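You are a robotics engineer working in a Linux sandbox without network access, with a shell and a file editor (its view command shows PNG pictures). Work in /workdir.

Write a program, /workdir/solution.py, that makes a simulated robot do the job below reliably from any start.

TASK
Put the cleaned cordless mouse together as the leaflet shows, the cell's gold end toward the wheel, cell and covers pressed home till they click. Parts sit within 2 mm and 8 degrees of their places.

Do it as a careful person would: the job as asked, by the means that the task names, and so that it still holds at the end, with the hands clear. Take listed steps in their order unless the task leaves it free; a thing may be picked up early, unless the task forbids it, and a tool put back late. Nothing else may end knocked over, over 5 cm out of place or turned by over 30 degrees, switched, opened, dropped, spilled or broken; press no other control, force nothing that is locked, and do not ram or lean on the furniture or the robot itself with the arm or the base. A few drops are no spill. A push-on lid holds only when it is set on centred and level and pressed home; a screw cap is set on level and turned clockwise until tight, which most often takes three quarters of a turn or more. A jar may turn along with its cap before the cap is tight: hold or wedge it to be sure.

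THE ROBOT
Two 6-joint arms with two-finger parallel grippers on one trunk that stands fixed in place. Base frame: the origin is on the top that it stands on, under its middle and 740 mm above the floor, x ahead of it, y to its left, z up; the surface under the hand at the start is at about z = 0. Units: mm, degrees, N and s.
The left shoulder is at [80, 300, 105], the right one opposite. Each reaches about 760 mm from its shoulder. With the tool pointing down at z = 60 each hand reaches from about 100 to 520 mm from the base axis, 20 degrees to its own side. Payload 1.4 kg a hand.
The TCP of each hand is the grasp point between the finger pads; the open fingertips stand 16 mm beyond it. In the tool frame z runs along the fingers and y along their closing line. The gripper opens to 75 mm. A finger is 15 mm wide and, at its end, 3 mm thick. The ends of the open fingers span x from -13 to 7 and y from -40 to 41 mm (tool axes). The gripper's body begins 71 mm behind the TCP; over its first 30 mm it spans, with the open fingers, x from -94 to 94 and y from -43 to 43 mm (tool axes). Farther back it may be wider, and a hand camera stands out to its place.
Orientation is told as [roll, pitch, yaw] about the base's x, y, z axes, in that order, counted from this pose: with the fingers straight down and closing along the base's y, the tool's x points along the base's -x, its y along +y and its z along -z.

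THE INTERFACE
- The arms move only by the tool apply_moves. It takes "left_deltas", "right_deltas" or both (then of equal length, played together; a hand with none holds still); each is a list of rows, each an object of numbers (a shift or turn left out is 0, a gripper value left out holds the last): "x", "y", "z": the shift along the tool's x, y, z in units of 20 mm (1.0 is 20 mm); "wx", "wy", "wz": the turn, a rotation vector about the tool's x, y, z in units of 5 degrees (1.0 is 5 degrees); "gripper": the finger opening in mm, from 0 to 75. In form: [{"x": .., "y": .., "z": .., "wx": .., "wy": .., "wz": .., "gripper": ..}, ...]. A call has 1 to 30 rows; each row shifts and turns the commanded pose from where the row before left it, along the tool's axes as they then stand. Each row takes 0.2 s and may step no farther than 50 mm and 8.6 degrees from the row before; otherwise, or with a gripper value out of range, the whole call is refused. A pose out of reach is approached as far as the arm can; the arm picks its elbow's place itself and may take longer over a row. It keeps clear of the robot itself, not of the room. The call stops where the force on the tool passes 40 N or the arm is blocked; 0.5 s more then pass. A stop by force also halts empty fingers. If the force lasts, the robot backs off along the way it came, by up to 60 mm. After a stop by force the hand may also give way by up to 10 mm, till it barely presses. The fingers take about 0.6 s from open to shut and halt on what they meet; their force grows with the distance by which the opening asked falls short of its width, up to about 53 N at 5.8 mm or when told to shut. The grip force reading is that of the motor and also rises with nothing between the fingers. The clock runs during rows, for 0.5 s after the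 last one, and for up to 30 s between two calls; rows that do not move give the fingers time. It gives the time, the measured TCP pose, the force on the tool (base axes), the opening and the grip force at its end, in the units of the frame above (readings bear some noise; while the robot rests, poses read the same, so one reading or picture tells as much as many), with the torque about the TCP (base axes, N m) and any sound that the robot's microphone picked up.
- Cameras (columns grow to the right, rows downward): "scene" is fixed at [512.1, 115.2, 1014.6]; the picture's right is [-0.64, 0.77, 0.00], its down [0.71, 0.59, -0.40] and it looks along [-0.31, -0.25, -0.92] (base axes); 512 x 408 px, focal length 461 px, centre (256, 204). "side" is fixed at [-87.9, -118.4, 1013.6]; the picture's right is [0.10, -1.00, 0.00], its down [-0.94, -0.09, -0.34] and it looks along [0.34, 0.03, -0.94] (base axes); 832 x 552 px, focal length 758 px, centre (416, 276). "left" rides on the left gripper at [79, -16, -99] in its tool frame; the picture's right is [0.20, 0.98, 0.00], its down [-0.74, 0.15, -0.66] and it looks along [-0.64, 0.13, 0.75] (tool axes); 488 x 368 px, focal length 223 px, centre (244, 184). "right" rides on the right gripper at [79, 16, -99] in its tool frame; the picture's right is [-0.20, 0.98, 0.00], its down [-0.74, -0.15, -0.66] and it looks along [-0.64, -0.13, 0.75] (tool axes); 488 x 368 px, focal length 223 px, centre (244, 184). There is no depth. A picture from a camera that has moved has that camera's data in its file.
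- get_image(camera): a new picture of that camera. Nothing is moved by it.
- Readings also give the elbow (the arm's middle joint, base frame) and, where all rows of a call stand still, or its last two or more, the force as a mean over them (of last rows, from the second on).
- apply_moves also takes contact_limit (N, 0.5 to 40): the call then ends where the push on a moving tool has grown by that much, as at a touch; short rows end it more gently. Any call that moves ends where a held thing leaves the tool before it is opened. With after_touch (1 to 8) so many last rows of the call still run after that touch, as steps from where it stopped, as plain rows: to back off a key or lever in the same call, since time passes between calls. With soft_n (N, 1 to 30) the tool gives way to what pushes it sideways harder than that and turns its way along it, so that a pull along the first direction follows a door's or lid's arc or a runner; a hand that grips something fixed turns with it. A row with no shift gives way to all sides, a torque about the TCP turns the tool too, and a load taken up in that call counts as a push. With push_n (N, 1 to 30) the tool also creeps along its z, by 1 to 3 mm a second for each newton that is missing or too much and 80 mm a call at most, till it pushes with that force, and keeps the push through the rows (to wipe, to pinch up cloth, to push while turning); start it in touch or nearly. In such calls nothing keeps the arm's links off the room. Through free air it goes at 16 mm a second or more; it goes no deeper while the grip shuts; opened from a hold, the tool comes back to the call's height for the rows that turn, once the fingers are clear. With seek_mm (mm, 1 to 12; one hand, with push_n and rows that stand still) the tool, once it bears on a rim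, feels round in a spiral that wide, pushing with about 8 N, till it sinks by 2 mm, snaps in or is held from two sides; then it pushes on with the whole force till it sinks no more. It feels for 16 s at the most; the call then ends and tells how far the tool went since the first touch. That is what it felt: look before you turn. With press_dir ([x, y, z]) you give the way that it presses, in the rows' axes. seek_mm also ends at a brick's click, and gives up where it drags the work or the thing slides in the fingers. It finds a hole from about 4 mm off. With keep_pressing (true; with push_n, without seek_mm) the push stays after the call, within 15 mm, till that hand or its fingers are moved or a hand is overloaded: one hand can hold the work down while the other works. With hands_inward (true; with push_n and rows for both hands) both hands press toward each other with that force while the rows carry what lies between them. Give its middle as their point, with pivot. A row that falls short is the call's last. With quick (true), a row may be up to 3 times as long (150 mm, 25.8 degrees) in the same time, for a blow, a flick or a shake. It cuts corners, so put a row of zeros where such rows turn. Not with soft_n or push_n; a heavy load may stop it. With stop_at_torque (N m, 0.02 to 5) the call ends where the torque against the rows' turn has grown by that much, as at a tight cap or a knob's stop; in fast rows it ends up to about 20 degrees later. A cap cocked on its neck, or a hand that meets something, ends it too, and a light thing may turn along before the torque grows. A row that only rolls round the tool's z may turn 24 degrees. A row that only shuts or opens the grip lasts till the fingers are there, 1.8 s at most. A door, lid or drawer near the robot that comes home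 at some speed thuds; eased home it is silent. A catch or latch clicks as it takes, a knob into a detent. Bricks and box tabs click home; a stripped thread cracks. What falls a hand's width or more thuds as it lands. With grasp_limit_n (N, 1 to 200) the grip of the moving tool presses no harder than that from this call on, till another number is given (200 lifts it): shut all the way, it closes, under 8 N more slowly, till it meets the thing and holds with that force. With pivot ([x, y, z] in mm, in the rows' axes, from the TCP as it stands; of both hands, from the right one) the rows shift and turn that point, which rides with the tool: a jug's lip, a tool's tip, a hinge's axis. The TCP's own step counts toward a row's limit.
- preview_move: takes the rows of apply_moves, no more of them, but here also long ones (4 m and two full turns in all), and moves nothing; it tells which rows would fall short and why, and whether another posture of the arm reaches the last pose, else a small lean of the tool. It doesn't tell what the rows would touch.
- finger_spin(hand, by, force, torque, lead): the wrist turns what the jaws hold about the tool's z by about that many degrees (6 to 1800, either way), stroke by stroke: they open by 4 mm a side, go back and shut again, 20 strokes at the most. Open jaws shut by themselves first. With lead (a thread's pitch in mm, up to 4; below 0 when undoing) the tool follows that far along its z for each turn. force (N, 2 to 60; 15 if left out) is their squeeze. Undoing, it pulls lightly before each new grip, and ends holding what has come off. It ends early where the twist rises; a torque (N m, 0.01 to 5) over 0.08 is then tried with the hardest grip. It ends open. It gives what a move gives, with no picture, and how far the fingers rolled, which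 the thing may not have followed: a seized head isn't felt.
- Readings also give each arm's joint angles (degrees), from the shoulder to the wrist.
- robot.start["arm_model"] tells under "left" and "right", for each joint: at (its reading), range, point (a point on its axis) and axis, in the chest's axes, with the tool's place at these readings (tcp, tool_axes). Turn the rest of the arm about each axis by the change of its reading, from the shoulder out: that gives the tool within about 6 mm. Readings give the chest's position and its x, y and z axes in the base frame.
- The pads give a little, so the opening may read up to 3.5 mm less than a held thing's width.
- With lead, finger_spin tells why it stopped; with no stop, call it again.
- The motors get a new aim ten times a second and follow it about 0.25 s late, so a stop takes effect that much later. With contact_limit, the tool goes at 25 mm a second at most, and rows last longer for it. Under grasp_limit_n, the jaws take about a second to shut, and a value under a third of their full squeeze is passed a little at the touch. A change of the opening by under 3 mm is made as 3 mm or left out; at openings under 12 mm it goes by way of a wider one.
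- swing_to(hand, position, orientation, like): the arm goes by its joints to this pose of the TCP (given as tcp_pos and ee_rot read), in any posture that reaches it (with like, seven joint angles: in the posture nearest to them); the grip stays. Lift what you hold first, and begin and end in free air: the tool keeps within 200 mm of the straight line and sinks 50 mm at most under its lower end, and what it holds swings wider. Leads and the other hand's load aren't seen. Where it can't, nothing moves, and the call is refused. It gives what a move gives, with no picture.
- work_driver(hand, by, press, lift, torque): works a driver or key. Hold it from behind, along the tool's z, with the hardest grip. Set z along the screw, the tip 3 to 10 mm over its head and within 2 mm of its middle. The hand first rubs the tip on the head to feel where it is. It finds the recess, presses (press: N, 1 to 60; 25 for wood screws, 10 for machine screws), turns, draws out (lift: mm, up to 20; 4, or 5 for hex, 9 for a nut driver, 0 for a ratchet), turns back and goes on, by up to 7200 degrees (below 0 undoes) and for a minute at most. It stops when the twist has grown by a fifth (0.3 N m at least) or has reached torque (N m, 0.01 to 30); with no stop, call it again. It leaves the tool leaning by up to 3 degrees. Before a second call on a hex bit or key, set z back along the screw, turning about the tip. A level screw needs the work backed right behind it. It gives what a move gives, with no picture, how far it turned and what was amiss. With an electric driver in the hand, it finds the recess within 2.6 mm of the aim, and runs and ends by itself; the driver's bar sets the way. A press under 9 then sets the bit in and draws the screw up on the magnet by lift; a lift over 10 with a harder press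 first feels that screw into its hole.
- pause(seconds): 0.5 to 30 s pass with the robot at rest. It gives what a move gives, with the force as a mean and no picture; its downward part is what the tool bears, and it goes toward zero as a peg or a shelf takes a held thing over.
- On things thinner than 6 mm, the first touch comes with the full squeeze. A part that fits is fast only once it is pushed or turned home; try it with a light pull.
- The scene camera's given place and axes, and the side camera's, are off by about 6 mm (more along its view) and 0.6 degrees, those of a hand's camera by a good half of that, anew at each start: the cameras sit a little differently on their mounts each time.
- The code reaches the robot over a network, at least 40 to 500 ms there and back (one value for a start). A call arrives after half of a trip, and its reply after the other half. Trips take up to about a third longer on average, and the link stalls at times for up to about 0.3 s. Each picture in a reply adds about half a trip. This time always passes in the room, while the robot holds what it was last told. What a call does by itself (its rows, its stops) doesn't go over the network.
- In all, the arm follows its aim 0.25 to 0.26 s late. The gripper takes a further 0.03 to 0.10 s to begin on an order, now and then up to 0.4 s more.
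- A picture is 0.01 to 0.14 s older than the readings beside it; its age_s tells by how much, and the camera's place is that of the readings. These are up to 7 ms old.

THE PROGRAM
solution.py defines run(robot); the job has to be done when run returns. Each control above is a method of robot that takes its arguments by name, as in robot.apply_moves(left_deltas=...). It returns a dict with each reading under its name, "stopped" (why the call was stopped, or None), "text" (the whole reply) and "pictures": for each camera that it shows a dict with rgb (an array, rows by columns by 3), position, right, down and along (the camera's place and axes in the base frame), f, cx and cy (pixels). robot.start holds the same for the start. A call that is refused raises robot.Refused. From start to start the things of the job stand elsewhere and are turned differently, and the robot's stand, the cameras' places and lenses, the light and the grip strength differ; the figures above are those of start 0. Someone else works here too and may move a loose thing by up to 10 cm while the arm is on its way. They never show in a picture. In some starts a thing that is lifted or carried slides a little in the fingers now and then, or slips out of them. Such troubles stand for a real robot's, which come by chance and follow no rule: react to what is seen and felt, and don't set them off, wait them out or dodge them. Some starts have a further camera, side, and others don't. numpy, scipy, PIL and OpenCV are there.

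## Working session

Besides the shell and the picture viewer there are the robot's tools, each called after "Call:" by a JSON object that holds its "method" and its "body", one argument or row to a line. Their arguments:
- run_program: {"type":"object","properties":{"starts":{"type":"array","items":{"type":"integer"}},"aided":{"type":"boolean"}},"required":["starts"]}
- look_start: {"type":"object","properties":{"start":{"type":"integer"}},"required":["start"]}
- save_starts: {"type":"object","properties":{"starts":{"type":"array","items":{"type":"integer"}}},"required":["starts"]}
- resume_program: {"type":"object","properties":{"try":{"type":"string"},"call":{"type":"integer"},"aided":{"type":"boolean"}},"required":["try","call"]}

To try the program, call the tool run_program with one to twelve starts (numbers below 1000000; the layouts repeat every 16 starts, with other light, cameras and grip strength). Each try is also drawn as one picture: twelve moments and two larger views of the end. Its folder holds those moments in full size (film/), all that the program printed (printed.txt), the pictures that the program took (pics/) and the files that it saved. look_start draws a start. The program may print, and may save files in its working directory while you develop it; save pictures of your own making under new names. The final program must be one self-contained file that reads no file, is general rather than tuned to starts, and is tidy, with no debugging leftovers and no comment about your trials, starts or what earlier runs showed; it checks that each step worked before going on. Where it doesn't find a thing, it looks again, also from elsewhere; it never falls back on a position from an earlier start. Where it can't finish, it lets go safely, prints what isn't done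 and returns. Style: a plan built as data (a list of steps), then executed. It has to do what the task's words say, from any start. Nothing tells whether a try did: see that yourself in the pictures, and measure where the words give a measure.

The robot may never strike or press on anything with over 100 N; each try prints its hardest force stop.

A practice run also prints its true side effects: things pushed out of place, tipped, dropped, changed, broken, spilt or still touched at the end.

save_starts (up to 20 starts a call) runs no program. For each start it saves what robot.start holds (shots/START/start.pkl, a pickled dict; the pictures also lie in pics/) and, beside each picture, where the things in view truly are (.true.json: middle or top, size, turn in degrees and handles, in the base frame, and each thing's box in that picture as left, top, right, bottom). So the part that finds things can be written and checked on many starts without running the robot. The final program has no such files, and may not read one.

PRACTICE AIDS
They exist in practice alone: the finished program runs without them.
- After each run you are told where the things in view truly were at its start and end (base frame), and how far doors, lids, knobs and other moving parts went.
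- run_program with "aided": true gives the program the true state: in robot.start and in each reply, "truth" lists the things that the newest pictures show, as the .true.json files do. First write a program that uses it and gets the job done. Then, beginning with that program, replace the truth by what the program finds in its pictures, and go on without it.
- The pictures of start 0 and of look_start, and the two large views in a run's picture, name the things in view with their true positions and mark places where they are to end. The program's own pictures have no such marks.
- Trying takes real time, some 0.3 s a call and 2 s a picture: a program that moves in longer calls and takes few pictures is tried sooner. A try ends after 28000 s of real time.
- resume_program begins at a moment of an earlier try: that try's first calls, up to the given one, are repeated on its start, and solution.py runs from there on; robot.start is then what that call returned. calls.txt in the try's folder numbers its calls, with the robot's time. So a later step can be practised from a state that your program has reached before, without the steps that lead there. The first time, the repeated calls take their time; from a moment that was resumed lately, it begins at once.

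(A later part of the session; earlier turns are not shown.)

```bash
cd /workdir/dev; cat p3_vision.py
```

```text
# ---------------------------------------------------------------- seeing

# Each stuff's tone: brightness, red over green and blue over green, as logarithms relative to the
# table in the same picture. Rows: stuff, mean tone, spread.
TONES = [(TABLE, (-.3, 0, -.01), (.42, .06, .05)), (SHELL, (-.8, .23, .15), (.45, .09, .07)),
         (SHELL, (-2, .17, .1), (.5, .12, .1)), (BLACK, (-1.15, .21, .11), (.4, .11, .09)),
         (BLACK, (-2.2, .15, .05), (.5, .15, .13)), (FINGER, (-1.35, .18, .06), (.38, .11, .08)),
         (WHITE, (0, .26, .08), (.45, .09, .07)), (WHITE, (-.8, .22, .03), (.35, .08, .06)),
         (CIRCUIT, (-.85, -.12, -.12), (.4, .2, .14)), (CIRCUIT, (-1.9, -.25, -.22), (.5, .2, .15)),
         (GOLD, (-.6, .47, -.7), (.6, .15, .3)), (GOLD, (-1.9, .2, -.6), (.4, .2, .3)),
         (BLUE, (-1.3, -.06, .6), (.8, .2, .25)), (RED, (-.8, 1.25, .08), (.6, .45, .13)),
         (RED, (-.12, .62, .15), (.22, .11, .06)),
         (STEEL, (-.5, .24, .1), (.7, .12, .12)), (GREY, (-.65, .23, .15), (.45, .09, .07)),
         (BRIGHT, (0, .2, .1), (.4, .5, .4)), (SHADE, (-1.5, .1, -.02), (.8, .2, .1))]
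COLOURS = np.array([(118, 160, 136), (72, 77, 77), (45, 49, 47), (36, 42, 37), (170, 175, 160), (50, 80, 58),
                    (150, 126, 45), (33, 50, 85), (140, 40, 37), (105, 108, 100), (78, 84, 83),
                    (140, 160, 145), (45, 58, 48)], float)
SHADES = np.array([(1 / 3, 1, 0), (1 / 3, -1, -1.5), (1 / 3, 0, 1.5)])  # colour to lightness and two hues
LOOKS = COLOURS / COLOURS[TABLE] @ SHADES
BLUR = 0.4  # pixels by which an outline may look wider or narrower than it is
WORK_X, WORK_Y = np.arange(-20, 560, 2.0), np.arange(-490, 490, 2.0)  # the stretch of table that is searched


@dataclass(eq=False)
class Body:
    """A model at a pose, with the pose that is expected of it and by how much it may differ."""
    model: Model
    pose: np.ndarray
    spread: np.ndarray = None
    expected: np.ndarray = None
    fit: float = 0.0        # the share of its edges that the picture bears out


Match = namedtuple('Match', 'score body part')
NO_MATCH = Match(0.0, None, None)


def best_of(matches):
    return max(matches, key=lambda match: match.score, default=NO_MATCH)


class Shot:
    """A picture, its camera's pose, and the known bodies that stand in the way."""

    def __init__(self, picture, camera=None, blockers=(), background=TABLE):
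        self.rgb = picture['rgb'].astype(np.float32)
        self.focal, self.centre = picture['f'], np.array([picture['cx'], picture['cy']]) - 0.5
        self.camera = self.told_camera(picture) if camera is None else camera
        self.blockers, self.background = list(blockers), background
        self.table = self.table_colour()
        self.agreement = self.agreements(cv2.GaussianBlur(self.rgb, (0, 0), 0.6))
        grey = cv2.GaussianBlur(self.rgb.mean(2), (0, 0), 0.7)
        contrast = abs(grey / (cv2.medianBlur(grey.astype(np.uint8), 25) + 1.0) - 1)
        self.occupied = np.maximum(1 - self.agreement[TABLE], np.clip(5 * contrast - 0.5, 0, 1)).astype(np.float32)
        self.shades = ((self.rgb + 4) / self.table @ SHADES).astype(np.float32)
        self.visible = np.ones(self.rgb.shape[:2], np.float32)
        for body in blockers:
            self.hide(body)

    @staticmethod
    def told_camera(picture):
        axes = np.array([picture['right'], picture['down'], picture['along']]).T
        return pose(Rotation.from_matrix(axes).as_matrix(), picture['position'])

    def table_colour(self):
        colours = cv2.blur(self.rgb, (5, 5))[::3, ::3].reshape(-1, 3) + 4
        red, blue = np.log(colours[:, ::2] / colours[:, 1:2]).T
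        green = colours[(red < -0.17) & (red > -0.8) & (blue < 0.1) & (blue > -0.5) & (colours[:, 1] > 60)]
        if len(green) < 50:
            raise Trouble('the table is not in view')
        low, high = np.percentile(green[:, 1], [50, 90])
        return np.median(green[(green[:, 1] >= low) & (green[:, 1] <= high)], axis=0)

    def tones(self, colours):
        red, green, blue = np.moveaxis(np.log((np.maximum(colours, 0) + 4) / self.table), -1, 0)
        return np.stack([(red + green + blue) / 3, red - green, blue - green], -1)

    def agreements(self, colours):
        """For each stuff, from 0 to 1, how well the colours agree with it."""
        tones = self.tones(colours)
        misfit = np.full((len(STUFFS),) + tones.shape[:-1], np.inf, np.float32)
        for stuff, mean, spread in TONES:
            misfit[stuff] = np.minimum(misfit[stuff], (((tones - mean) / spread) ** 2).sum(-1))
        return 1 / (1 + (np.maximum(misfit - 0.6 * misfit[:BRIGHT].min(0), 0) / 6) ** 2)

    def hide(self, body):
        for corners, _ in body.model.pieces:
            corners = apply(inverse(self.camera) @ body.pose, corners)
            if corners[:, 2].min() > 5:
                hull = cv2.convexHull(self.pixels(corners).round().astype(np.int32))
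                cv2.fillConvexPoly(self.visible, hull, 0)

    def pixels(self, points):
        """Where points, given in the camera's frame, show in the picture."""
        return self.centre + self.focal * points[..., :2] / np.maximum(points[..., 2:], 1)

    def read(self, layer, points):
        """The values of a layer of the picture at a grid of points in the base frame."""
        pixels = self.pixels(apply(inverse(self.camera), points))
        return cv2.remap(layer, pixels.astype(np.float32), None, cv2.INTER_LINEAR)

    def cast(self, bodies, pixels):
        rays = np.c_[(pixels - self.centre) / self.focal, np.ones(len(pixels))]
        nearness, stuffs = np.zeros(len(rays)), np.full(len(rays), self.background)
        for body in bodies:
            camera = inverse(body.pose) @ self.camera
            near, stuff = body.model.cast(camera[:3, 3], rays @ camera[:3, :3].T)
            nearness, stuffs = np.maximum(nearness, near), np.where(near > nearness, stuff, stuffs)
        return nearness, stuffs

    def slide(self, body, reach, others=()):
        """Shifts a body across the view, by up to reach, to where its colours agree best with the
        picture and the table shows all round it. Gives the agreement, from 0 to 1."""
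        seen = inverse(self.camera) @ body.pose
        corners = self.pixels(apply(seen, body.model.points))
        step = max(np.ptp(corners, axis=0).max() / 44, 0.4)
        size = (np.ptp(corners, axis=0) / step).astype(int) + 9
        origin = corners.min(0) - 4 * step
        grid = origin + step * lattice(range(size[0]), range(size[1]))
        nearness, stuffs = (layer.reshape(size[::-1]) for layer in self.cast([body], grid.reshape(-1, 2)))
        inside = nearness > 0
        around = (cv2.dilate(inside.astype(np.uint8), np.ones((7, 7))) > 0) & ~inside
        if others:
            near, stuff = (layer.reshape(size[::-1]) for layer in self.cast(others, grid.reshape(-1, 2)))
            inside, stuffs = inside & (near < nearness), np.where(near > nearness, stuff, stuffs)
        weights = np.where(inside, np.bincount(stuffs[inside], minlength=len(STUFFS))[stuffs] + 4.0, np.inf) ** -0.5
        weights = 0.65 * weights / max(weights.sum(), 1e-6) + 0.35 * around / max(around.sum(), 1)

        cells = int(reach * self.focal / max(seen[2, 3], 30) / step)
        window = origin + step * lattice(range(-cells, size[0] + cells), range(-cells, size[1] + cells))

        def correlate(layer, mask):
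            layer = cv2.remap(layer, window.astype(np.float32), None, cv2.INTER_LINEAR)
            return cv2.matchTemplate(layer, mask.astype(np.float32), cv2.TM_CCORR)

        shown = correlate(self.visible, weights)
        agreed = sum(correlate(self.agreement[stuff] * self.visible, weights * (stuffs == stuff))
                     for stuff in np.unique(stuffs)) / (0.85 * shown + 0.15)
        area = (inside | around) / max((inside | around).sum(), 1)
        look = cv2.GaussianBlur(LOOKS[stuffs], (0, 0), 0.5 / step)
        look -= (look * area[..., None]).sum((0, 1))
        shades, shown = self.shades * self.visible[..., None], correlate(self.visible, area) + 1e-3
        variance = correlate((self.shades * shades).sum(2), area) + correlate(self.visible, area * (look ** 2).sum(2))
        covariance = correlate(shades, look * area[..., None])
        for k in range(3):
            seen_sum, look_sum = correlate(shades[..., k], area), correlate(self.visible, area * look[..., k])
            variance -= (seen_sum ** 2 + look_sum ** 2) / shown
            covariance -= seen_sum * look_sum / shown
        alike = 2 * covariance / (variance + 0.003)
        scores = (agreed + alike) / 2
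        _, best, _, at = cv2.minMaxLoc(scores)
        offset = (np.array(at) - cells) * step * seen[2, 3] / self.focal
        body.pose = shift(*self.camera[:3, :2] @ offset) @ body.pose
        return best

    def edges(self, body, scene, creases):
        """Points on the body's edges that should show: in its own frame, as pixels, the way across
        the edge, the stuffs on the two sides, and the side (1, -1 or 0) on which the surface falls away."""
        model, seen = body.model, inverse(self.camera) @ body.pose
        one, other = (model.heights(inverse(seen)[:3, 3]) > 0)[model.edges[:, 2:].T]
        ends = model.points[model.edges[(one != other) | (one & other & model.sharp & creases), :2]]
        lines = np.diff(self.pixels(apply(seen, ends)), axis=1)[:, 0]
        reached = np.cumsum(length(lines))
        stops = np.arange(0.5, reached[-1], max(1, reached[-1] / 2500))
        which = np.searchsorted(reached, stops)
        left = ((reached[which] - stops) / length(lines)[which])[:, None]
        points = ends[which, 0] * left + ends[which, 1] * (1 - left)
        pixels, depth = self.pixels(apply(seen, points)), apply(seen, points)[:, 2]
        across = unit(lines[which, ::-1] * (1, -1))
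        nearness, stuffs = (layer.reshape(4, -1) for layer in self.cast(
            scene, np.vstack([pixels + offset * across for offset in (-0.03, 0.03, -0.8, 0.8)])))
        depths = 1 / np.maximum(nearness[:2], 1e-6)
        bend = abs(nearness[2:].sum(0) - nearness[:2].sum(0)) * depth * self.focal
        outward = np.sign(depths[1] - depths[0]) * (np.ptp(depths, axis=0) > 0.7)
        real = (stuffs[0] != stuffs[1]) | creases & ((outward != 0) | (bend > 0.4))
        real &= ~np.isin(stuffs[:2], (TABLE, SHADE)).all(0)
        keep = (real & (depths.max(0) > depth - 0.3) & (stuffs[:2] == stuffs[2:]).all(0)
                & (pixels > 3).all(1) & (pixels < np.subtract(self.rgb.shape[1::-1], 4)).all(1))
        return points[keep], pixels[keep], across[keep], stuffs[:2, keep], outward[keep]

    def offsets(self, pixels, across, stuffs, reach):
        """How far across each expected edge the picture has one between those stuffs, and how surely."""
        offsets = np.arange(-4 * reach - 8, 4 * reach + 9) / 4
        line = pixels[:, None] + across[:, None] * offsets[:, None]
        colours = sum(cv2.remap(self.rgb, (line + side * across[:, None, ::-1] * (1, -1)).astype(np.float32),
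                                None, cv2.INTER_CUBIC, borderMode=cv2.BORDER_REPLICATE)
                      for side in (-0.7, 0, 0.7)) / 3
        rows, offsets = np.arange(len(pixels)), offsets[8:-8]
        before, after = self.agreements(colours)[stuffs, rows]
        agreed = np.maximum(before[:, :-16], before[:, 3:-13]) * np.maximum(after[:, 16:], after[:, 13:-3])
        change = colours[:, 10:-6] - colours[:, 6:-10]
        contrast, strength = COLOURS[stuffs[1]] - COLOURS[stuffs[0]], length(change)
        faint = length(contrast) < 40
        right_way = faint[:, None] | ((unit(change) * unit(contrast)[:, None]).sum(-1) > -0.1)
        peaks = strength * right_way * (strength >= np.roll(strength, 1, 1)) * (strength > np.roll(strength, -1, 1))
        best = 1 + (np.sqrt(peaks) * agreed * np.exp(-(offsets / reach) ** 2 * 0.8))[:, 1:-1].argmax(1)
        left, middle, right = (strength[rows, best + k] for k in (-1, 0, 1))
        found = offsets[best] + np.clip(0.5 * (left - right) / np.minimum(left - 2 * middle + right, -1e-6), -1, 1) / 4
        return found, np.clip((peaks[rows, best] - 5) / 25, 0, 1) * agreed[rows, best] * np.where(faint, 0.5, 1), faint

    def fit(self, bodies, reaches=(4, 3, 2, 1.5, 1.5)):
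        """Adjusts the bodies' poses until their edges lie on the picture's."""
        for body in bodies:
            body.expected = body.pose if body.expected is None else body.expected
        for reach, body in itertools.product(reaches, bodies):
            points, pixels, across, stuffs, outward = self.edges(body, bodies + self.blockers, reach < 3)
            if len(points) < 12:
                body.fit = 0.0
                continue
            found, sure, faint = self.offsets(pixels, across, stuffs, reach)
            seen = inverse(self.camera) @ body.pose
            spots = apply(seen, points)
            slope = np.c_[across, -(across * spots[:, :2]).sum(1) / spots[:, 2]] * self.focal / spots[:, 2:]
            slope = slope @ seen[:3, :3]
            slopes = np.c_[slope, np.radians(np.cross(points, slope)), outward]
            prior, back = np.r_[body.spread, BLUR] ** -2.0, np.r_[untwist(inverse(body.pose) @ body.expected), 0]
            step = np.zeros(7)
            for scale in np.maximum(0.3, reach / 3 * 0.7 ** np.arange(6)):
                weights = sure / (1 + ((found - slopes @ step) / scale) ** 2) ** 2 / scale ** 2 / 3
                information = slopes.T @ (slopes * weights[:, None]) + np.diag(prior)
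                step = np.linalg.solve(information, slopes.T @ (weights * found) + prior * back)
            body.pose = body.pose @ twist(step[:6])
            borne_out = (abs(found - slopes @ step) < 0.7) & (sure > 0.1)
            body.fit = (borne_out & ~faint).sum() / ((~faint).sum() + 5)

    def spots(self, part, count):
        """The places on the table that look most like a lone thing of the part's size and colours."""
        grid = lattice(WORK_X, WORK_Y, [part.rest + part.top / 2])[:, :, 0]
        size = part.radius / (WORK_X[1] - WORK_X[0])
        radii = length(lattice(*[np.arange(-int(2.2 * size), int(2.2 * size) + 1)] * 2)) / size

        def mean(layer, region):
            return cv2.filter2D(self.read(layer * self.occupied * self.visible, grid), -1, region / region.sum())

        scores = sum(share * np.minimum(mean(self.agreement[stuff], radii < 0.9) / share ** 0.5, 1)
                     for stuff, share in enumerate(part.mix) if share > 0.02)
        scores = scores - 1.2 * mean(1, (radii > 1.5) & (radii < 2.2))
        scores = cv2.GaussianBlur(scores, (0, 0), 0.2 * size)
        peaks = (scores == cv2.dilate(scores, np.ones((int(size) * 2 + 1,) * 2))) & (scores > 0.1)
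        return grid[peaks][np.argsort(-scores[peaks])[:count], :2]

    def find(self, part, spots, tilt=2):
        """The best match for the part lying at one of these spots."""
        trials = []
        for x, y in spots:
            bodies = [Body(part.lying, flat(x, y, part.rest, yaw)) for yaw in range(0, 360, 15)]
            scores = np.array([self.slide(body, 8 + part.radius / 2) for body in bodies])
            peaks = (scores >= np.roll(scores, 1)) & (scores >= np.roll(scores, -1))
            trials += [Match(scores[k], bodies[k], part) for k in np.flatnonzero(peaks)]
        least = max(best_of(trials).score - 0.15, 0.45)
        return best_of(self.refine(part, trial.body, part.spread(8, 8, 5, tilt, tilt, 10), (4, 3, 2, 1.5, 1.5))
                       for trial in sorted(trials, key=lambda trial: -trial.score)[:5] if trial.score > least)

    def find_near(self, part, place):
        """The best match for the part lying at about this pose."""
        bodies = [Body(part.lying, place @ turn(z=yaw)) for yaw in (-15, -7, 0, 7, 15)]
        body = max(bodies, key=lambda body: self.slide(body, 35))
        return self.refine(part, body, part.spread(8, 8, 8, 3, 3, 10), (6, 4, 3, 2, 1.5, 1.5))

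    def refine(self, part, body, spread, reaches):
        """Fits a body that lies on the right line of sight, from several depths if the camera is near."""
        sight, best = body.pose[:3, 3] - self.camera[:3, 3], NO_MATCH
        resting = shift(*sight * (part.rest - body.pose[2, 3]) / sight[2]) @ body.pose
        for depth in (0, -11, 11, -22) if length(sight) < 400 else (0,):
            trial = Body(part.lying, shift(*unit(sight) * depth) @ resting, spread)
            self.slide(trial, 5)
            self.fit([trial], reaches)
            best = best_of([best, Match(self.rate(trial), trial, part)])
            if best.score > 0.76:
                break
        return best

    def rate(self, body, others=()):
        """How well the picture bears out a fitted body's colours and edges, from 0 to 1."""
        return 0.7 * self.slide(body, 0, others) + 0.3 * body.fit

    def absorb(self, body):
        """Wherever a known body shows as it should, it counts from now on as bare table."""
        corners = self.pixels(apply(inverse(self.camera) @ body.pose, body.model.points))
        low, high = np.clip([corners.min(0), corners.max(0) + 2], 0, self.rgb.shape[1::-1]).astype(int)
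        pixels = lattice(range(low[0], high[0]), range(low[1], high[1])).reshape(-1, 2)
        stuffs, (columns, rows) = self.cast([body], pixels)[1], pixels.astype(int).T
        borne_out = np.zeros_like(self.visible)
        borne_out[rows, columns] = self.agreement[stuffs, rows, columns] * (stuffs != TABLE)
        borne_out = cv2.morphologyEx(borne_out, cv2.MORPH_CLOSE, np.ones((3, 3)))
        self.agreement *= 1 - 0.7 * borne_out
        self.agreement[TABLE] = np.maximum(self.agreement[TABLE], borne_out)
        self.occupied *= 1 - borne_out
        self.shades += 0.7 * borne_out[..., None] * (LOOKS[TABLE] - self.shades).astype(np.float32)
        self.blockers.append(body)


def find_leaflet(shot):
    """The leaflet's stand, found by its foot and its lower sides: a list of that body, or an empty one."""
    def edge_points(inset):
        up = np.linspace(15, 110, 6)
        foot = [(inset * 0.45 if inset > 0 else inset, y, max(inset, 0) * 0.89) for y in np.linspace(-195, 195, 22)]
        return np.array(foot + [(0.45 * s, side * (210 - inset), 0.89 * s) for s in up for side in (-1, 1)])

    paper = cv2.dilate(shot.agreement[WHITE] * (1 - shot.agreement[TABLE]), np.ones((3, 3)))

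    def search(xs, ys, yaws, inset):
        places = lattice(xs, ys, [0]).reshape(-1, 1, 3)
        scores = [sum(shot.read(layer, places + apply(turn(z=yaw), edge_points(side * inset))).mean(1)
                      for layer, side in ((paper, 1), (shot.agreement[TABLE], -1))) / 2 for yaw in yaws]
        k, i = np.unravel_index(np.argmax(scores), np.shape(scores))
        return scores[k][i], places[i, 0, 0], places[i, 0, 1], yaws[k]

    _, x, y, yaw = search(np.arange(320, 700, 10), np.arange(-420, 420, 14), np.arange(-48, 49, 4), 14)
    score, x, y, yaw = search(x + np.arange(-20, 21, 2), y + np.arange(-20, 21, 3), yaw + np.arange(-5, 6), 4)
    return [Body(LEAFLET, flat(x, y, 0, yaw))] if score > 0.7 else []
```

```bash
cd /workdir/dev; cat p4_arm.py
```

```text
# ---------------------------------------------------------------- moving

JOINTS = [0, 1, 3, 4, 5, 6]                               # of the seven readings, those that move
STIFFNESS = np.radians([80, 80, 80, 10, 10, 10]) * 1000   # N mm for each degree off its aim
JERK = np.array([0.12, 0.18, 0.16, 0.15, 0.13, 0.1])      # by how much a joint's slip misses its aim
SUBSETS = np.array(list(itertools.product((False, True), repeat=6)))

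# The left hand as balls (x, y, z, radius): those that stand alone, the pairs on both sides of the
# body, and the pairs on the shut fingers. First its true outline, then the wider one that the robot
# keeps clear of itself.
OUTLINE = ([(80, -16, -100, 26), (-44, 0, -125, 35), (-44, 0, -185, 45), (-89, 0, -76, 6)],
           [(-89, 38, -76, 6), (-45, 38, -76, 6), (2, 38, -76, 6)],
           [(1, 1, 10, 4), (-13, 2, 0, 4), (-25, 4, -13, 5), (-44, 10, -36, 7)])
GUARDED = ([(83, -20, -89, 17), (62, -16, -113, 25), (-44, 0, -125, 35), (-56, 0, -176, 46)],
           [(-2, 55, -62, 15), (-46, 25, -69, 45), (-78, 48, -62, 21)],
           [(0, 0, 7, 11), (0, 8, -30, 13), (-30, 0, -23, 17)])


class Arm:
    """One arm with its gripper and camera. Its joints stick and slip, so each is aimed past its goal
    by the lag that it has lately shown in that direction."""

    def __init__(self, robot, side):
        self.robot, self.side = robot, side
        self.outward = 1 if side == 'left' else -1
        model = robot.start['arm_model'][side]
        chest = np.array(robot.start['chest position'])
        self.zero, self.limits = np.array(model['at'])[JOINTS], np.array(model['range'])[JOINTS]
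        self.points, self.axes = np.array(model['point'])[JOINTS] + chest, unit(np.array(model['axis'])[JOINTS])
        self.flange = pose(Rotation.from_matrix(np.transpose(model['tool_axes'])).as_matrix(), model['tcp'] + chest)
        self.foot = shift(*self.points[0, :2])
        self.skew = np.zeros(3)          # how the hand is turned from its reading, along the arm's heading
        self.lag = np.array([[0.45, 1.15, 0.75, 0.75, 0.8, 0.8], [-0.45, -1.65, -0.7, -1.1, -0.8, -0.9]])
        self.clicks = 0
        self.parked = self.pressing = False
        self.held = self.in_hand = None  # the part in the fingers and its pose in the tool's frame
        self.grip = None                 # the tool's pose in that part's frame, as it was meant to be
        self.read(robot.start)
        self.aim = self.reading
        self.mount = self.find_mount(robot.start['pictures'][side])

    # ---- its build

    @property
    def overhang(self):
        """How much higher the hand goes for a cover, which hangs far down if it swings in the fingers."""
        return 22 if self.held and self.held.hollow else 0

    def chain(self, joints):
        """The tool's pose as the robot reads it, and a point and the direction of each joint's axis."""
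        link, points, axes = np.eye(4), [], []
        for point, axis, angle in zip(self.points, self.axes, joints - self.zero):
            points.append(apply(link, point))
            axes.append(link[:3, :3] @ axis)
            step = turn(*axis * angle)
            step[:3, 3] = point - step[:3, :3] @ point
            link = link @ step
        return link @ self.flange, np.array(points), np.array(axes)

    def heading(self, joints):
        return turn(*self.axes[0] * joints[0])

    def skewed(self, reading, joints):
        """Where the tool truly is at a reading, as far as that is known."""
        return pose((turn(*apply(self.heading(joints), self.skew)) @ reading)[:3, :3], reading[:3, 3])

    def tool_at(self, joints):
        return self.skewed(self.chain(joints)[0], joints)

    def learn(self, rotation, bodies):
        """Takes in that the hand, and so all that it has just seen, is further turned by this much."""
        before = self.tool
        self.skew = np.clip(self.skew + apply(self.heading(-self.joints), rotation), -11, 11)
        self.tool = self.skewed(self.reading, self.joints)
        for body in bodies:
            body.pose = self.tool @ inverse(before) @ body.pose

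    def jacobian(self, joints):
        """The tool's pose, and its shift and turn for a degree of each joint."""
        tool, points, axes = self.chain(joints)
        return self.skewed(tool, joints), np.vstack([np.radians(np.cross(axes, tool[:3, 3] - points)).T, axes.T])

    def give(self, joints, force):
        """By how much the joints are aimed past a touch to press straight down with a force."""
        return -force * np.degrees(self.jacobian(joints)[1][2]) / STIFFNESS

    def solve(self, goal, joints=None):
        """The joint angles for a pose of the tool, or None."""
        if joints is None:
            x, y, _ = apply(goal, (-44, 0, -166)) - self.points[0]
            heading = np.degrees(np.arctan2(y, x))
            joints = self.zero.copy()
            joints[0] = heading * self.axes[0, 2]
            joints[5] = wrap(yaw_of(goal @ DOWN) - heading) * np.sign(self.axes[5, 2])
        for _ in range(20):
            tool, jacobian = self.jacobian(joints)
            error = gap(tool, goal)
            if length(error) < 0.01:
                return joints
            step = np.linalg.solve(jacobian.T @ jacobian + 0.002 * np.eye(6), jacobian.T @ error)
            joints = joints + step * min(1, 25 / abs(step).max())
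        return None

    def margin(self, joints):
        """How far the joints are from the ends of their ranges."""
        return -np.inf if joints is None else min(*joints - self.limits[:, 0], *self.limits[:, 1] - joints)

    def balls(self, shape, tool, opening):
        """Centres and radii of a shape of the hand; the fingers' come last."""
        single, body, fingers = shape
        pairs = np.vstack([body, np.add(fingers, (0, opening / 2, 0, 0))])
        balls = np.vstack([single, np.hstack([pairs, pairs * (1, -1, 1, 1)]).reshape(-1, 4)])
        return apply(tool, balls[:, :3] * (1, self.outward, 1)), balls[:, 3]

    def own_room(self, joints, opening):
        """The room between the hand and the robot, whose members count as boxes with rounded edges."""
        tool, points, _ = self.chain(joints)
        centres, radii = self.balls(GUARDED, tool, opening)
        heading, other_foot = self.heading(joints), shift(*self.points[0, :2] * (1, -1))
        members = [(self.foot, (-31, 0, 44), (38, 76, 0), 34), (self.foot, (1, 0, 30), (18, 16, 20), 15),
                   (self.foot @ heading, (8, 0, 106), (18, 0, 6), 37),
                   (shift(*points[1]) @ heading @ turn(y=joints[1]), (0, 0, 117), (19, 22, 143), 7),
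                   (np.eye(4), (-12, 0, 16), (0, 0, 21), 61), (np.eye(4), (-4, 0, 300), (4, 2, 300), 4),
                   (other_foot, (-31, 0, 44), (38, 76, 0), 34), (other_foot, (0, 0, 180), (10, 10, 180), 35)]
        return min((length(np.maximum(abs(apply(inverse(frame), centres) - middle) - halves, 0)) - radii).min() - rim
                   for frame, middle, halves, rim in members)

    def room(self, joints, opening, solids, table=False):
        """The room between the hand or forearm and some convex bodies and, but for the fingers, the table."""
        tool, points, _ = self.chain(joints)
        centres, radii = self.balls(OUTLINE, self.skewed(tool, joints), opening)
        least = (centres[:, 2] - radii)[:-2 * len(OUTLINE[2])].min() if table else np.inf
        centres, radii = np.vstack([centres, points[3], (points[2] + points[3]) / 2]), np.r_[radii, 50, 45]
        for solid in solids:
            outside = apply(inverse(solid.pose), centres) @ solid.model.planes[:, :3].T + solid.model.planes[:, 3]
            least = min(least, (outside.max(1) - radii).min())
        return least

    # ---- talking to the robot

    def read(self, reply):
        rotation = Rotation.from_euler('xyz', reply[self.side + '_ee_rot'], degrees=True).as_matrix()
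        self.reading = pose(rotation, reply[self.side + '_tcp_pos']) @ DOWN
        angles = np.array(reply[self.side + '_joint angles'])[JOINTS]
        self.tool = self.skewed(self.reading, angles)
        solved = self.solve(self.tool, angles)
        self.joints = angles if solved is None else solved
        self.opening = reply[self.side + '_grip_width']
        self.load = reply[self.side + '_force'][2]
        self.bearing = self.load > 5.5  # whether the tool presses down on something
        self.clicks += any(sound in str(reply.get('heard')) for sound in ('snap', 'click'))

    @staticmethod
    def row(start, end):
        step = untwist(inverse(start) @ end) / (20, 20, 20, 5, 5, 5)
        return dict(zip(('x', 'y', 'z', 'wx', 'wy', 'wz'), map(float, step)))

    def move(self, rows, **options):
        reply = self.robot.apply_moves(**{self.side + '_deltas': rows}, **options)
        self.read(reply)
        return reply

    def send(self, rows, **options):
        for first in range(0, len(rows), 30):
            reply = self.move(rows[first:first + 30], **options)
            if reply['stopped'] or 'out of reach' in reply['text']:
                self.regain()
                raise Trouble(f"the {self.side} arm was stopped ({reply['stopped'] or 'out of reach'})")
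        if self.held and self.opening < self.held.width - 4.5:
            name, self.held = self.held.name, None
            raise Trouble(f'the {name} slipped out')

    def regain(self):
        """After a stop the arm's aim is not known: lifts the hand and sets the aim anew. A part that
        was being pressed is left where it is."""
        if self.pressing and self.held:
            self.move([{'gripper': float(min(75, self.opening + self.held.slack))}, {}, {}, {}])
            self.held = None
        self.pressing = False
        self.move([self.row(self.reading, shift(z=12) @ self.reading)] * 4 + [{}])
        self.aim = self.reading
        angles = Rotation.from_matrix((self.aim @ DOWN)[:3, :3]).as_euler('xyz', degrees=True)
        try:
            self.robot.swing_to(hand=self.side, position=self.aim[:3, 3].tolist(), orientation=angles.tolist(),
                                like=np.insert(self.joints, 2, 0).tolist())
        except self.robot.Refused:
            pass
        self.read(self.robot.pause(seconds=1))
        if self.held and self.opening < self.held.width - 4.5:
            self.held = None

    def allows(self, aims, play=3):
        """Whether the robot would take these aims for the joints, and some play about the last."""
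        samples = np.unique(np.linspace(0, len(aims) - 1, 26).round().astype(int))
        poses = [self.aim] + [self.chain(aims[k])[0] for k in samples]
        poses += [shift(play * x, play * y) @ poses[-1] for x, y in ((1, 0), (0, 1), (-1, 0), (0, -1))]
        rows = [self.row(start, end) for start, end in zip(poses, poses[1:])]
        return 'would meet' not in self.robot.preview_move(**{self.side + '_deltas': rows})['text']

    # ---- moves

    def play(self, aims):
        """Gives the motors these joint angles, one after the other."""
        rows = []
        for joints in aims:
            start, goal = self.aim, self.chain(np.clip(joints, *(self.limits + (0.3, -0.3)).T))[0]
            whole = untwist(inverse(start) @ goal)
            count = 1 + int(max(length(whole[:3]) / 48, length(whole[3:]) / 8.3))
            for k in range(1, count + 1):
                step = start @ twist(whole * k / count)
                rows.append(self.row(self.aim, step))
                self.aim = step
        self.send(rows + [{}])

    def aims(self, path):
        """What the motors have to be given for the joints to take a path, with their lag made up for."""
        lead, aims = self.lag.mean(0), []
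        for before, joints in zip([self.joints] + path, path):
            lead = np.select([joints > before + 0.01, joints < before - 0.01], list(self.lag), lead)
            if not aims:
                aims += [before + 0.8 * lead] * 2
            aims.append(joints + lead)
        return aims

    def follow(self, path, touching=False):
        """Takes the joints along a path, and learns their lag from where they stop."""
        start, aims = self.joints, self.aims(path)
        way = np.sign((aims[-1] - path[-1] - self.lag.mean(0)).round(3))
        self.parked = False
        self.play(aims)
        if not touching and not self.bearing:
            moving = np.flatnonzero((way != 0) & (way * (path[-1] - start) > 0))
            change = np.clip(path[-1] - self.joints, -0.8, 0.8)
            self.lag[(way[moving] < 0).astype(int), moving] += 0.45 * change[moving]
            self.lag = np.clip(self.lag, [[-0.3], [-3]], [[3], [0.3]])

    def line(self, goal, step=6):
        """The joints' path that takes the tool straight to a pose, or as far as their ranges allow."""
        whole, joints, path = untwist(inverse(self.tool) @ goal), self.joints, []
        count = 2 + int(max(length(whole[:3]) / step, length(whole[3:]) / 4))
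        for k in range(1, count + 1):
            joints = self.solve(self.tool @ twist(whole * k / count), joints)
            if self.margin(joints) < min(0, self.margin(self.joints)):
                break
            path.append(joints)
        return path or [self.joints]

    def reaches(self, goal):
        path = self.line(goal)
        return length(gap(self.tool_at(path[-1]), goal)) < 1 and self.allows(self.aims(path))

    def settle(self, goal, tolerance):
        """Brings the tool to a pose within a tolerance (shifts and turns along the base's axes).
        Every joint that moves slips by chance, so the last steps are made with as few as will do.
        If the tool comes to bear on something, it stays just above that; gives that height."""
        floor = -np.inf
        if length(gap(self.tool, goal)[:3]) > 6:
            self.follow(self.line(goal))
        for _ in range(7):
            if self.bearing:
                self.ease()
                floor = self.tool[2, 3] + 1.5
                goal = shift(z=max(0, floor - goal[2, 3])) @ goal
            good = abs(gap(self.tool, goal)) < tolerance
            if good.all():
                break
            effect = self.jacobian(self.joints)[1] / np.array(tolerance)[:, None]
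            wanted, subsets = effect @ (self.line(goal)[-1] - self.joints), SUBSETS[0 if good[:3].all() else 1:]
            steps = [np.linalg.lstsq(effect * subset, wanted, rcond=None)[0] * subset for subset in subsets]
            misses = [((effect @ step - wanted) ** 2).sum() + ((effect * JERK * subset) ** 2).sum()
                      for step, subset in zip(steps, subsets)]
            step = steps[np.argmin(misses)]
            if not step.any():
                break
            self.follow([self.joints + step])
        return floor

    def ease(self):
        """Stops pushing against whatever the tool touches."""
        self.play([self.joints])

    def lower(self, goal, step=2):
        """Goes slowly toward a pose that lies beyond a touch."""
        self.follow(self.line(goal, step), touching=True)
        self.ease()

    def land(self, stops):
        """Goes down through some poses in short steps, and no deeper while the tool bears hard on the table."""
        lift = 0
        for start, end in zip(stops, stops[1:]):
            whole = untwist(inverse(start) @ end)
            count = int(np.ceil((start[2, 3] - end[2, 3]) / 4.5))
            for k in range(1, count + 1):
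                self.follow(self.line(shift(z=lift) @ start @ twist(whole * k / count), 3), touching=True)
                lift += 4.5 * (self.load > 13)
        self.ease()

    def lean(self, force):
        """Pushes straight down with a force on what the tool touches, if the robot allows, then eases off."""
        give = self.give(self.joints, force)
        start = self.joints + np.where(give > 0, self.lag[0], self.lag[1]) * np.minimum(abs(give), 1)
        aims = [start + give * share for share in (0.15, 0.3, 0.5, 0.7, 0.85, 1, 1, 1)]
        if self.allows(aims, play=0):
            self.pressing = True
            self.play(aims)
            self.play([self.joints + give * share for share in (0.6, 0.3, 0.1, 0)])
            self.pressing = False

    def rise(self, height):
        self.follow(self.line(shift(z=height) @ self.tool))

    def fingers(self, opening, squeeze=200):
        self.send([{'gripper': float(opening)}] + [{}] * 3, grasp_limit_n=squeeze)

    # ---- its camera

    def look(self, past_held=True):
        """A picture of the hand's camera, in which the fingers, and unless told otherwise the
        part that they hold, count as standing in the way."""
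        picture = self.robot.get_image(camera=self.side)['pictures'][self.side]
        blockers = [Body(finger_model(self.opening), self.tool)]
        if self.held and past_held:
            blockers.append(Body(self.held.model, self.tool @ self.in_hand))
        return Shot(picture, self.tool @ self.mount, blockers)

    def find_mount(self, picture):
        """Where the camera sits on the hand, from how it sees the open fingers."""
        told = inverse(self.tool) @ Shot.told_camera(picture)
        shot, model = Shot(picture, told, background=BRIGHT), finger_model(self.opening, -40)
        trials = [Body(model, shift(z=z), np.array([4, 4, 4, 0.2, 0.2, 0.2])) for z in range(-12, 13, 4)]
        for fingers in trials:
            shot.slide(fingers, 14)
            shot.fit([fingers], (6, 5, 4, 3, 3, 3))
        fingers = max(trials, key=lambda trial: trial.fit)
        note('mount', self.side, fingers.fit, -fingers.pose[:3, 3])
        return inverse(fingers.pose) @ told if fingers.fit > 0.45 else told
```

```bash
cd /workdir/dev; sed -n 1,430p p5_job.py
```

```text
# ---------------------------------------------------------------- the job

HOVER = 45          # height over a grip or a seat at which the hand arrives
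CRUISE = 88         # height of the tool on its way across the table
REGRIP = 60         # the effort that it is worth to save setting a thing down and taking it anew
ATTEMPTS = 7        # at each step of the plan
PITCHES = (0, 10, -10, 19, -19, 27, -27, 34, -34, 40, -40)
NUDGES = (0, 1.5, -1.5, 3, -3)      # offsets along the mouse with which a part is offered, one after the other
FORCES = (9, 17, 27)                # with which it is pressed, till it clicks
# Turns (about the closing line, about the fingers) by which a part may have slid or swung in the grip.
SLIDES = [(0, 11), (0, -11), (14, 0), (-14, 0), (0, 22), (0, -22)]
SWINGS = [(sign * swing, 0) for swing in range(28, 141, 16) for sign in (1, -1)]


def nearby(place, other):
    off = gap(levelled(place), levelled(other))
    return length(off[:2]) < 35 and abs(off[5]) < 18


def within(off, across, height, angle):
    return length(off[:2]) < across and abs(off[2]) < height and length(off[3:]) < angle


def by_cost(options):
    """Pairs of a cost and an option, the cheapest first, without those that are out of the question."""
    return sorted((pair for pair in options if pair[0] < np.inf), key=lambda pair: pair[0])


def cheapest(options, extra, count=1):
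    """Those few of the pairs of a cost and an option that are cheapest once an extra cost is added."""
    best = []
    for cost, option in by_cost(options):
        if len(best) == count and cost > best[-1][0] - 4:
            break
        best = by_cost(best + [(cost + extra(option), option)])[:count]
    return best


class Bench:
    """The two arms, and what is known about the things on the table."""

    def __init__(self, robot):
        self.robot = robot
        self.arms = [Arm(robot, side) for side in ('left', 'right')]
        self.parts = {part.name: part for part in PARTS}    # each as it lies now
        self.places = {}                # where the mouse and the parts on the table were last seen
        self.inside = {}                # the parts that lie in the mouse, with their poses in the shell
        self.taken = np.zeros((0, 2))   # points of the table on which something lies
        self.leaflet = []               # its body, once it has been seen
        self.surveyed = set()           # the things whose places are known from the scene camera alone
        self.errors = []                # of the scene camera, as the hands have found them
        self.correction = np.zeros(2)   # that is made to what the scene camera shows
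        self.wary = False               # whether something may have been turned over in the present step
        self.misses = Counter()         # how often a hand did not find a thing where it was thought to be
        self.blame = Counter()          # extra effort for ways to hold a part that have gone wrong
        self.lifts = Counter()          # corrections to the height of each hand's grip on each part
        self.trying = None              # the part and the way to hold it that were chosen last
        self.clicks_before = 0          # heard before the present step
        self.vain_presses = 0           # on the present part since it was put in

    @property
    def mouse(self):
        return self.parts[MOUSE.name]

    def clicked(self):
        return sum(arm.clicks for arm in self.arms) > self.clicks_before

    def begin_step(self):
        self.clicks_before = sum(arm.clicks for arm in self.arms)
        self.misses.clear()
        self.wary, self.vain_presses = False, 0

    def shun(self):
        """Makes the way that was tried last, and less so those like it, dearer."""
        if self.trying:
            name, way = self.trying
            self.blame.update({(name, way): 10, (name, way.arm, way.side): 5})
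            self.trying = None

    def lies_inside(self, name, place):
        """Notes a part's pose in the shell, or with None that it is no longer there."""
        self.places.pop(name, None)
        self.inside = {each: lie for each, lie in {**self.inside, name: place}.items() if lie is not None}
        pieces = sum((moved(self.parts[each].model.pieces, lie) for each, lie in self.inside.items()), MOUSE.model.pieces)
        self.parts[MOUSE.name] = replace(MOUSE, model=Model(pieces))

    def carrier(self, part):
        """The thing on the table by which a part is followed, and the part's pose in its frame."""
        if part.name not in self.inside:
            return self.parts[part.name], np.eye(4)
        return self.mouse, levelled(self.inside[part.name])

    # ---- getting about

    def effort(self, arm, tool, opening, things=(), force=0):
        """How awkward it is for an arm to come down among some things to a pose of the tool, and to
        press there with a force; infinite if it cannot."""
        low = arm.solve(tool)
        high = arm.solve(shift(z=HOVER) @ tool, low) if arm.margin(low) > 3 else None
        margin = min(arm.margin(low), arm.margin(high))
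        if margin < 3:
            return np.inf
        postures = [low, (low + high) / 2, high] + ([low + arm.give(low, force)] if force else [])
        own = min(arm.own_room(joints, opening) for joints in postures)
        room = min(arm.room(joints, opening, self.leaflet, table=True) for joints in (low, high))
        if room < 2 or own < -7 or arm.margin(postures[-1]) < 0:
            return np.inf
        among = arm.room(low, opening, things)
        return (2 * max(0, 13 - margin) + max(0, 30 - room) / 2 + 12 * max(0, 9 - room) + 1.2 * max(0, 30 - own)
                + 2.5 * max(0, 14 - among) + 10 * max(0, -among) + max(0, low[1] - 30) / 5)

    def routes(self, arm, goal):
        """Joint paths to a pose that keep clear of the room and the robot, the directest first."""
        def own_room(joints):
            return arm.own_room(joints, arm.opening) if arm.margin(joints) > 1 else -np.inf

        def clearances(joints):
            return arm.room(joints, arm.opening, self.leaflet, table=True), own_room(joints), arm.tool_at(joints)[2, 3]

        def raised(joints, height):
            tool = arm.tool_at(joints)
            higher = (arm.solve(shift(z=lift) @ tool, joints) for lift in np.arange(height - tool[2, 3], 0, -10))
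            return next((each for each in higher if own_room(each) > min(5, own_room(joints))), joints)

        def way_out(joints):
            if own_room(raised(joints, cruise)) > 20:
                return [joints, raised(joints, cruise)]
            low = raised(joints, CRUISE - 18)
            steps = [shift(*apply(turn(z=angle), (45, 0, 0))) for angle in range(0, 360, 30)]
            aside = max([low] + [arm.solve(step @ arm.tool_at(low), low) for step in steps], key=own_room)
            return [joints, low, aside, raised(aside, cruise)]

        def leg(start, end):
            tools = [arm.tool_at(start + (end - start) * share) for share in np.linspace(0, 1, 5)]
            steps = sum(max(length(gap(a, b)[:3]) / 28, length(gap(a, b)[3:]) / 5) for a, b in zip(tools, tools[1:]))
            shares = np.linspace(0, np.pi, int(steps) + 4)[1:]
            return [start + (end - start) * (1 - np.cos(share)) / 2 for share in shares] if steps > 0.05 else []

        def through(stops):
            return sum((leg(a, b) for a, b in zip(stops, stops[1:])), [])

        end, cruise = arm.solve(goal), CRUISE + arm.overhang
        if arm.margin(end) < 0:
            return
        leaving, arriving = way_out(arm.joints), way_out(end)[::-1]
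        first, last = leaving[-1], arriving[0]
        folded = [arm.solve(arm.foot @ shift(radius, 0, 110) @ DOWN) for radius in (250, 330)]
        detours = [[]] + [[np.r_[heading, middle[1:5], roll] for heading, roll in stops] for middle in folded
                          for stops in ([(last[0], last[5])], [(first[0], first[5])],
                                        [(first[0], first[5]), (last[0], last[5])],
                                        [(first[0], first[5]), (0, first[5]), (0, last[5]), (last[0], last[5])])]
        least = np.min([(13, 12, cruise), clearances(first), clearances(last)], axis=0) - (1, 4, 14)
        for detour in detours:
            across = through([first, *detour, last])
            if all((clearances(joints) > least).all() for joints in across):
                yield through(leaving) + across + through(arriving) + [end]

    def travel(self, arm, goal, height=HOVER):
        """Takes one hand to some height over a pose, with the other arm out of its way.
        Gives False if there is no way there, or none from there down to the pose."""
        for other in self.arms:
            if other is not arm:
                self.park(other)
        for extra in sorted({arm.overhang, 0}, reverse=True):
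            for path in itertools.islice(self.routes(arm, shift(z=height + extra) @ goal), 3):
                low = arm.solve(goal, path[-1])
                if arm.margin(low) > 0 and arm.allows(arm.aims(path + list(np.linspace(path[-1], low, 6)))):
                    arm.follow(path)
                    return True
        return False

    def park(self, arm):
        """Swings an arm aside; if it holds something, only as far as the table is watched."""
        if arm.parked:
            return
        for path in self.routes(arm, arm.foot @ turn(z=(15 if arm.held else 85) * arm.outward) @ shift(230, 0, 120) @ DOWN):
            if arm.allows(arm.aims(path)):
                arm.follow(path)
                arm.parked = not arm.held
                return
        arm.regain()
        raise Trouble(f'the {arm.side} arm finds no way to its rest')

    # ---- finding things

    def lies(self, name):
        return [part for part in PARTS + OTHER_LIES if part.name == name and part is not MOUSE] or [self.mouse]

    def lost(self):
        """The names of the things whose whereabouts are not known."""
        held = [arm.held.name for arm in self.arms if arm.held]
        return [name for name in self.parts if name not in (*self.places, *self.inside, *held)]

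    def pick_out(self, shot, name, count):
        """The best match for a thing, however it lies, anywhere in a picture but on another thing."""
        def unclaimed(spot):
            return all(length(spot - place[:2, 3]) > 0.7 * self.parts[other].radius
                       for other, place in self.places.items() if other != name)

        best, doubt = NO_MATCH, 0.01 if self.wary else 0.06
        for part in self.lies(name):
            if self.wary or best.score < 0.76:
                match = shot.find(part, filter(unclaimed, shot.spots(part, count)))
                best = best_of([best, match._replace(score=match.score - doubt * (part in OTHER_LIES))])
        return best

    def found(self, match):
        self.parts[match.part.name] = match.part
        self.places[match.part.name] = match.part.on_table(match.body.pose)
        self.surveyed.discard(match.part.name)

    def survey(self, name=None):
        """Finds the free table and all lost things in a picture of the whole scene; the named
        thing, if need be, in one from the side."""
        for arm in self.arms:
            self.park(arm)
        for camera in ('scene', 'side'):
            if camera == 'side' and not (name in self.lost() and camera in self.robot.start['pictures']):
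                break
            shot = Shot(self.robot.get_image(camera=camera)['pictures'][camera])
            if camera == 'scene':
                shot.camera = shift(*self.correction) @ shot.camera
                self.leaflet = find_leaflet(shot) or self.leaflet
                grid = lattice(WORK_X[::2], WORK_Y[::2], [6])[:, :, 0]
                self.taken = grid[shot.read(1 - shot.occupied, grid) < 0.4][:, :2]
            for body in self.leaflet:
                shot.hide(body)
            for each in self.lost():
                match = self.pick_out(shot, each, 6)
                note('survey', camera, each, match.part and int(match.part.top), match.score, match.body and match.body.pose, shot=shot, bodies=[match.body])
                if match.score > 0.6:
                    self.found(match)
                    self.surveyed |= {each} if camera == 'scene' else set()

    def rummage(self, name):
        """Looks with a hand's camera whether a part lies in the mouse or close by it."""
        if name == MOUSE.name:
            return
        arm = self.go_to(self.mouse, {way: effort + abs(way.pitch - 19) for way, effort in self.picking(self.mouse).items()}).arm
        shot = arm.look()
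        mouse = shot.find_near(self.mouse, self.places[MOUSE.name])
        note('rummage', mouse.score, mouse.body.fit, mouse.body.pose, shot=shot, bodies=[mouse.body])
        if mouse.score < 0.4:
            self.places.pop(MOUSE.name)
            return
        shot.absorb(mouse.body)
        matches = []
        for part, height in itertools.product(self.lies(name), (2, 14)):
            raised = replace(part, rest=part.rest + mouse.body.pose[2, 3] + height)
            spots = [spot for spot in shot.spots(raised, 5) if length(spot - mouse.body.pose[:2, 3]) < 110]
            matches.append(shot.find(raised, spots, tilt=12)._replace(part=part))
        score, body, part = best_of(matches)
        note('rummaged', name, part in OTHER_LIES, score, body and body.fit, body and inverse(mouse.body.pose) @ body.pose, shot=shot, bodies=[mouse.body, body])
        if score > 0.5 and body.fit > 0.3:
            self.parts[name] = part
            self.examine(arm, part, mouse.body.pose, [inverse(mouse.body.pose) @ body.pose] + part.seats)

    def search(self, name):
        """Looks over the table with the hands' cameras, from place to place."""
        for arm in self.arms:
            for heading, radius in ((-45, 190), (-85, 200), (-45, 320), (10, 190), (0, 320), (60, 190)):
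                view = arm.foot @ turn(z=heading * arm.outward) @ shift(radius, 0, 80) @ DOWN
                if name in self.lost() and self.effort(arm, view, arm.opening) < np.inf and self.travel(arm, view):
                    match = self.pick_out(arm.look(), name, 4)
                    note('search', name, match.score, match.body and match.body.pose)
                    if match.score > 0.62 and match.body.fit > 0.4:
                        self.found(match)

    def locate(self, name):
        """A thing's pose; it is looked for if that is not known."""
        looks = [self.survey] + ([] if any(arm.held for arm in self.arms) else [self.rummage]) + [self.search]
        first = self.misses[name] // 2 % len(looks)
        for look in looks[first:] + looks[:first]:
            if name in self.lost():
                look(name)
        if name in self.lost():
            raise Trouble(f'the {name} was not found')
        if name in self.inside:
            return self.locate(MOUSE.name) @ levelled(self.inside[name])
        return self.places[name]

    # ---- measuring with a hand's camera

    @staticmethod
    def level(arm, part, *bodies):
        """The first body lies flat on the table, so any tilt that it shows is the hand's own."""
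        if bodies[0].fit > 0.5:
            axis = bodies[0].pose[:3, 2 if part.spin is None else part.spin]
            share = 1 if part.spin is None else -0.6 * axis[2]
            arm.learn(share * np.degrees(np.cross(axis, (0, 0, 1))), bodies)

    def compare(self, arm, part, expected, body):
        """Corrects the hand's turn and the scene camera's place from a thing that both have seen."""
        off = gap(expected, levelled(body.pose))
        if length(off[:2]) > 28 or abs(off[5]) > 9:
            return
        if part.spin is None and part.radius > 15:
            arm.learn((0, 0, -0.6 * off[5]), [body])
        self.errors.append(self.correction + gap(expected, body.pose)[:2])
        change = np.sum(self.errors, axis=0) / (len(self.errors) + 0.3) - self.correction
        self.correction, self.taken = self.correction + change, self.taken + change
        self.places.update({name: shift(*change) @ self.places[name] for name in self.surveyed & set(self.places)})
        self.leaflet = [Body(LEAFLET, shift(*change) @ stand.pose) for stand in self.leaflet]

    def spot(self, arm, thing):
        """Looks for a thing from over its place. Gives its body, or None if it lies elsewhere or otherwise."""
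        expected = self.places.pop(thing.name)
        for lift in (0, 60):
            if lift:
                arm.rise(lift)
            shot = arm.look()
            match = shot.find_near(thing, expected)
            if match.score < 0.7 or self.wary:
                match = best_of([match, self.pick_out(shot, thing.name, 4)])
            score, body, part = match
            note('spot', thing.name, part and int(part.top), score, body and body.fit, body and body.pose, shot=shot, bodies=[body])
            if score > 0.58 and body.fit > 0.4:
                self.level(arm, part, body)
                there = part is thing and nearby(expected, body.pose)
                if part is not thing:
                    self.shun()
                if there and thing.name in self.surveyed:
                    self.compare(arm, part, expected, body)
                self.found(match)
                return body if there else None
        self.misses[thing.name] += 1
        if self.misses[thing.name] > 1:
            self.shun()
        return None

    def track(self, arm, thing, body):
        """The body of a thing on the table once more, after a short move of the hand."""
        shot = arm.look()
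        body = Body(thing.lying, levelled(body.pose), thing.spread(3, 3, 4, 1.5, 1.5, 3), levelled(body.pose))
        score = shot.slide(body, 8)
        shot.fit([body])
        note('track', thing.name, score, body.fit, untwist(inverse(body.expected) @ body.pose), shot=shot, bodies=[body])
        if body.fit < 0.25 or score < 0.45:
            self.places.pop(thing.name)
            raise Trouble(f'the {thing.name} was lost from view')
        self.level(arm, thing, body)
        return body

    def feel(self, arm, *behind):
        """Measures how the part lies in the fingers; it may have slid or swung. Gives whether it
        still lies much as it was taken."""
        part, shot = arm.held, arm.look(False)
        shot.blockers += behind

        def turned(swing, yaw, reach):
            spread = part.spread(1, reach / 2.5, reach / 2.5, 0.7 * reach, 2, 3)
            body = Body(part.model, arm.tool @ PADS @ turn(y=swing, z=yaw) @ inverse(PADS) @ arm.in_hand, spread)
            body.expected = body.pose
            return Match(shot.slide(body, reach, behind), body, part)

        def fitted(trial, *reaches):
            shot.fit([trial.body], reaches + (4, 3, 2, 1.5, 1.5))
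            change = length(untwist(inverse(arm.tool @ arm.in_hand) @ trial.body.pose))
            return trial._replace(score=shot.rate(trial.body, behind) - min(change / 700, 0.1))

        best = fitted(turned(0, 0, 8))
        for slide in SLIDES if part is not WHEEL else ():
            if best.score < 0.68:
                best = best_of([best, fitted(turned(*slide, 10))])
        if best.score < 0.64 and part is not WHEEL:
            trials = sorted((turned(*swing, 8 + part.radius / 2) for swing in SWINGS), key=lambda trial: -trial.score)
            best = best_of([best] + [fitted(trial, 6) for trial in trials[:5]])
        note('feel', best.score, best.body.fit, untwist(inverse(arm.tool @ arm.in_hand) @ best.body.pose), shot=shot, bodies=[best.body])
        if best.score < 0.45:
            return part is WHEEL  # which may be all but hidden
        arm.in_hand = inverse(arm.tool) @ best.body.pose
        off = untwist(inverse(arm.in_hand) @ inverse(arm.grip))
        return length(off[:3]) < 7 + 3 * part.hollow and abs(off[3]) < 14

    def check_grip(self, arm, *behind):
        if not self.feel(arm, *behind):
            raise Trouble(f'the {arm.held.name} has slid in the fingers')

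    def watch(self, arm, mouse, touching=False):
        """Measures the mouse and the part in the fingers in one picture. Gives the mouse's body."""
        part, shot = arm.held, arm.look(False)
        held = Body(part.model, arm.tool @ arm.in_hand, part.spread(0.5, 1, 1, 2 + 3 * touching, 1, 1.5))
        mouse = Body(mouse.model, levelled(mouse.pose), np.array([2, 2, 2, 1, 1, 1.5]))
        held.expected, mouse.expected = held.pose, mouse.pose
        shot.slide(held, 3, [mouse])
        shot.slide(mouse, 8, [held])
        shot.fit([mouse, held])
        note('watch', (mouse.fit, held.fit), untwist(inverse(mouse.expected) @ mouse.pose), untwist(inverse(held.expected) @ held.pose), shot=shot, bodies=[mouse, held])
        if mouse.fit < 0.3:
            self.places.pop(MOUSE.name)
            raise Trouble('the mouse was lost from view')
        if not touching:
            self.level(arm, self.mouse, mouse, held)
        arm.in_hand = inverse(arm.tool) @ held.pose
        self.places[MOUSE.name] = MOUSE.on_table(mouse.pose)
        if held.fit < 0.45 and part is not WHEEL:
            self.check_grip(arm, mouse)
        return mouse

    def examine(self, arm, part, mouse, guesses):
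        """Measures and notes how a part lies in or by the mouse, given guesses at its pose in the shell."""
        self.lies_inside(part.name, None)
        shot, matches = arm.look(), []
        for guess in guesses:
            shell = Body(self.mouse.model, levelled(mouse), np.array([3, 3, 3, 1.5, 1.5, 2]))
            shot.slide(shell, 8, [Body(part.model, shell.pose @ guess)])
            body = Body(part.model, shell.pose @ guess, part.spread(1.5, 1.5, 1.5, 4, 4, 4))
            shot.fit([shell, body])
            matches.append((shot.rate(body, [shell]), shell, body))
        score, shell, body = max(matches, key=lambda match: match[0])
        lie = inverse(shell.pose) @ body.pose
        note('examine', part.name, [m[0] for m in matches], [gap(seat, lie) for seat in part.seats], shell.fit, body.fit, shot=shot, bodies=[shell, body])
        self.places[MOUSE.name] = MOUSE.on_table(shell.pose)
        if score > 0.5 and lie[2, 3] > part.rest + 2.5:
            self.lies_inside(part.name, lie)
        elif score > 0.5:
            self.places[part.name] = part.on_table(body.pose)

    def seated(self, name):
        """Whether a part lies in its seat or, if it has to be pressed, squarely over it."""
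        part, lie = self.parts[name], self.inside.get(name)
        limits = (3.2, 6, 10) if part.clicks else (2, 2.3, 5)
        return lie is not None and any(within(gap(seat, lie), *limits) for seat in part.seats)

    # ---- choosing grips

    def ways(self, part):
        return [Way(*way) for way in itertools.product(self.arms, (1, -1), PITCHES, part.slants)]

    def things_but(self, *names):
```

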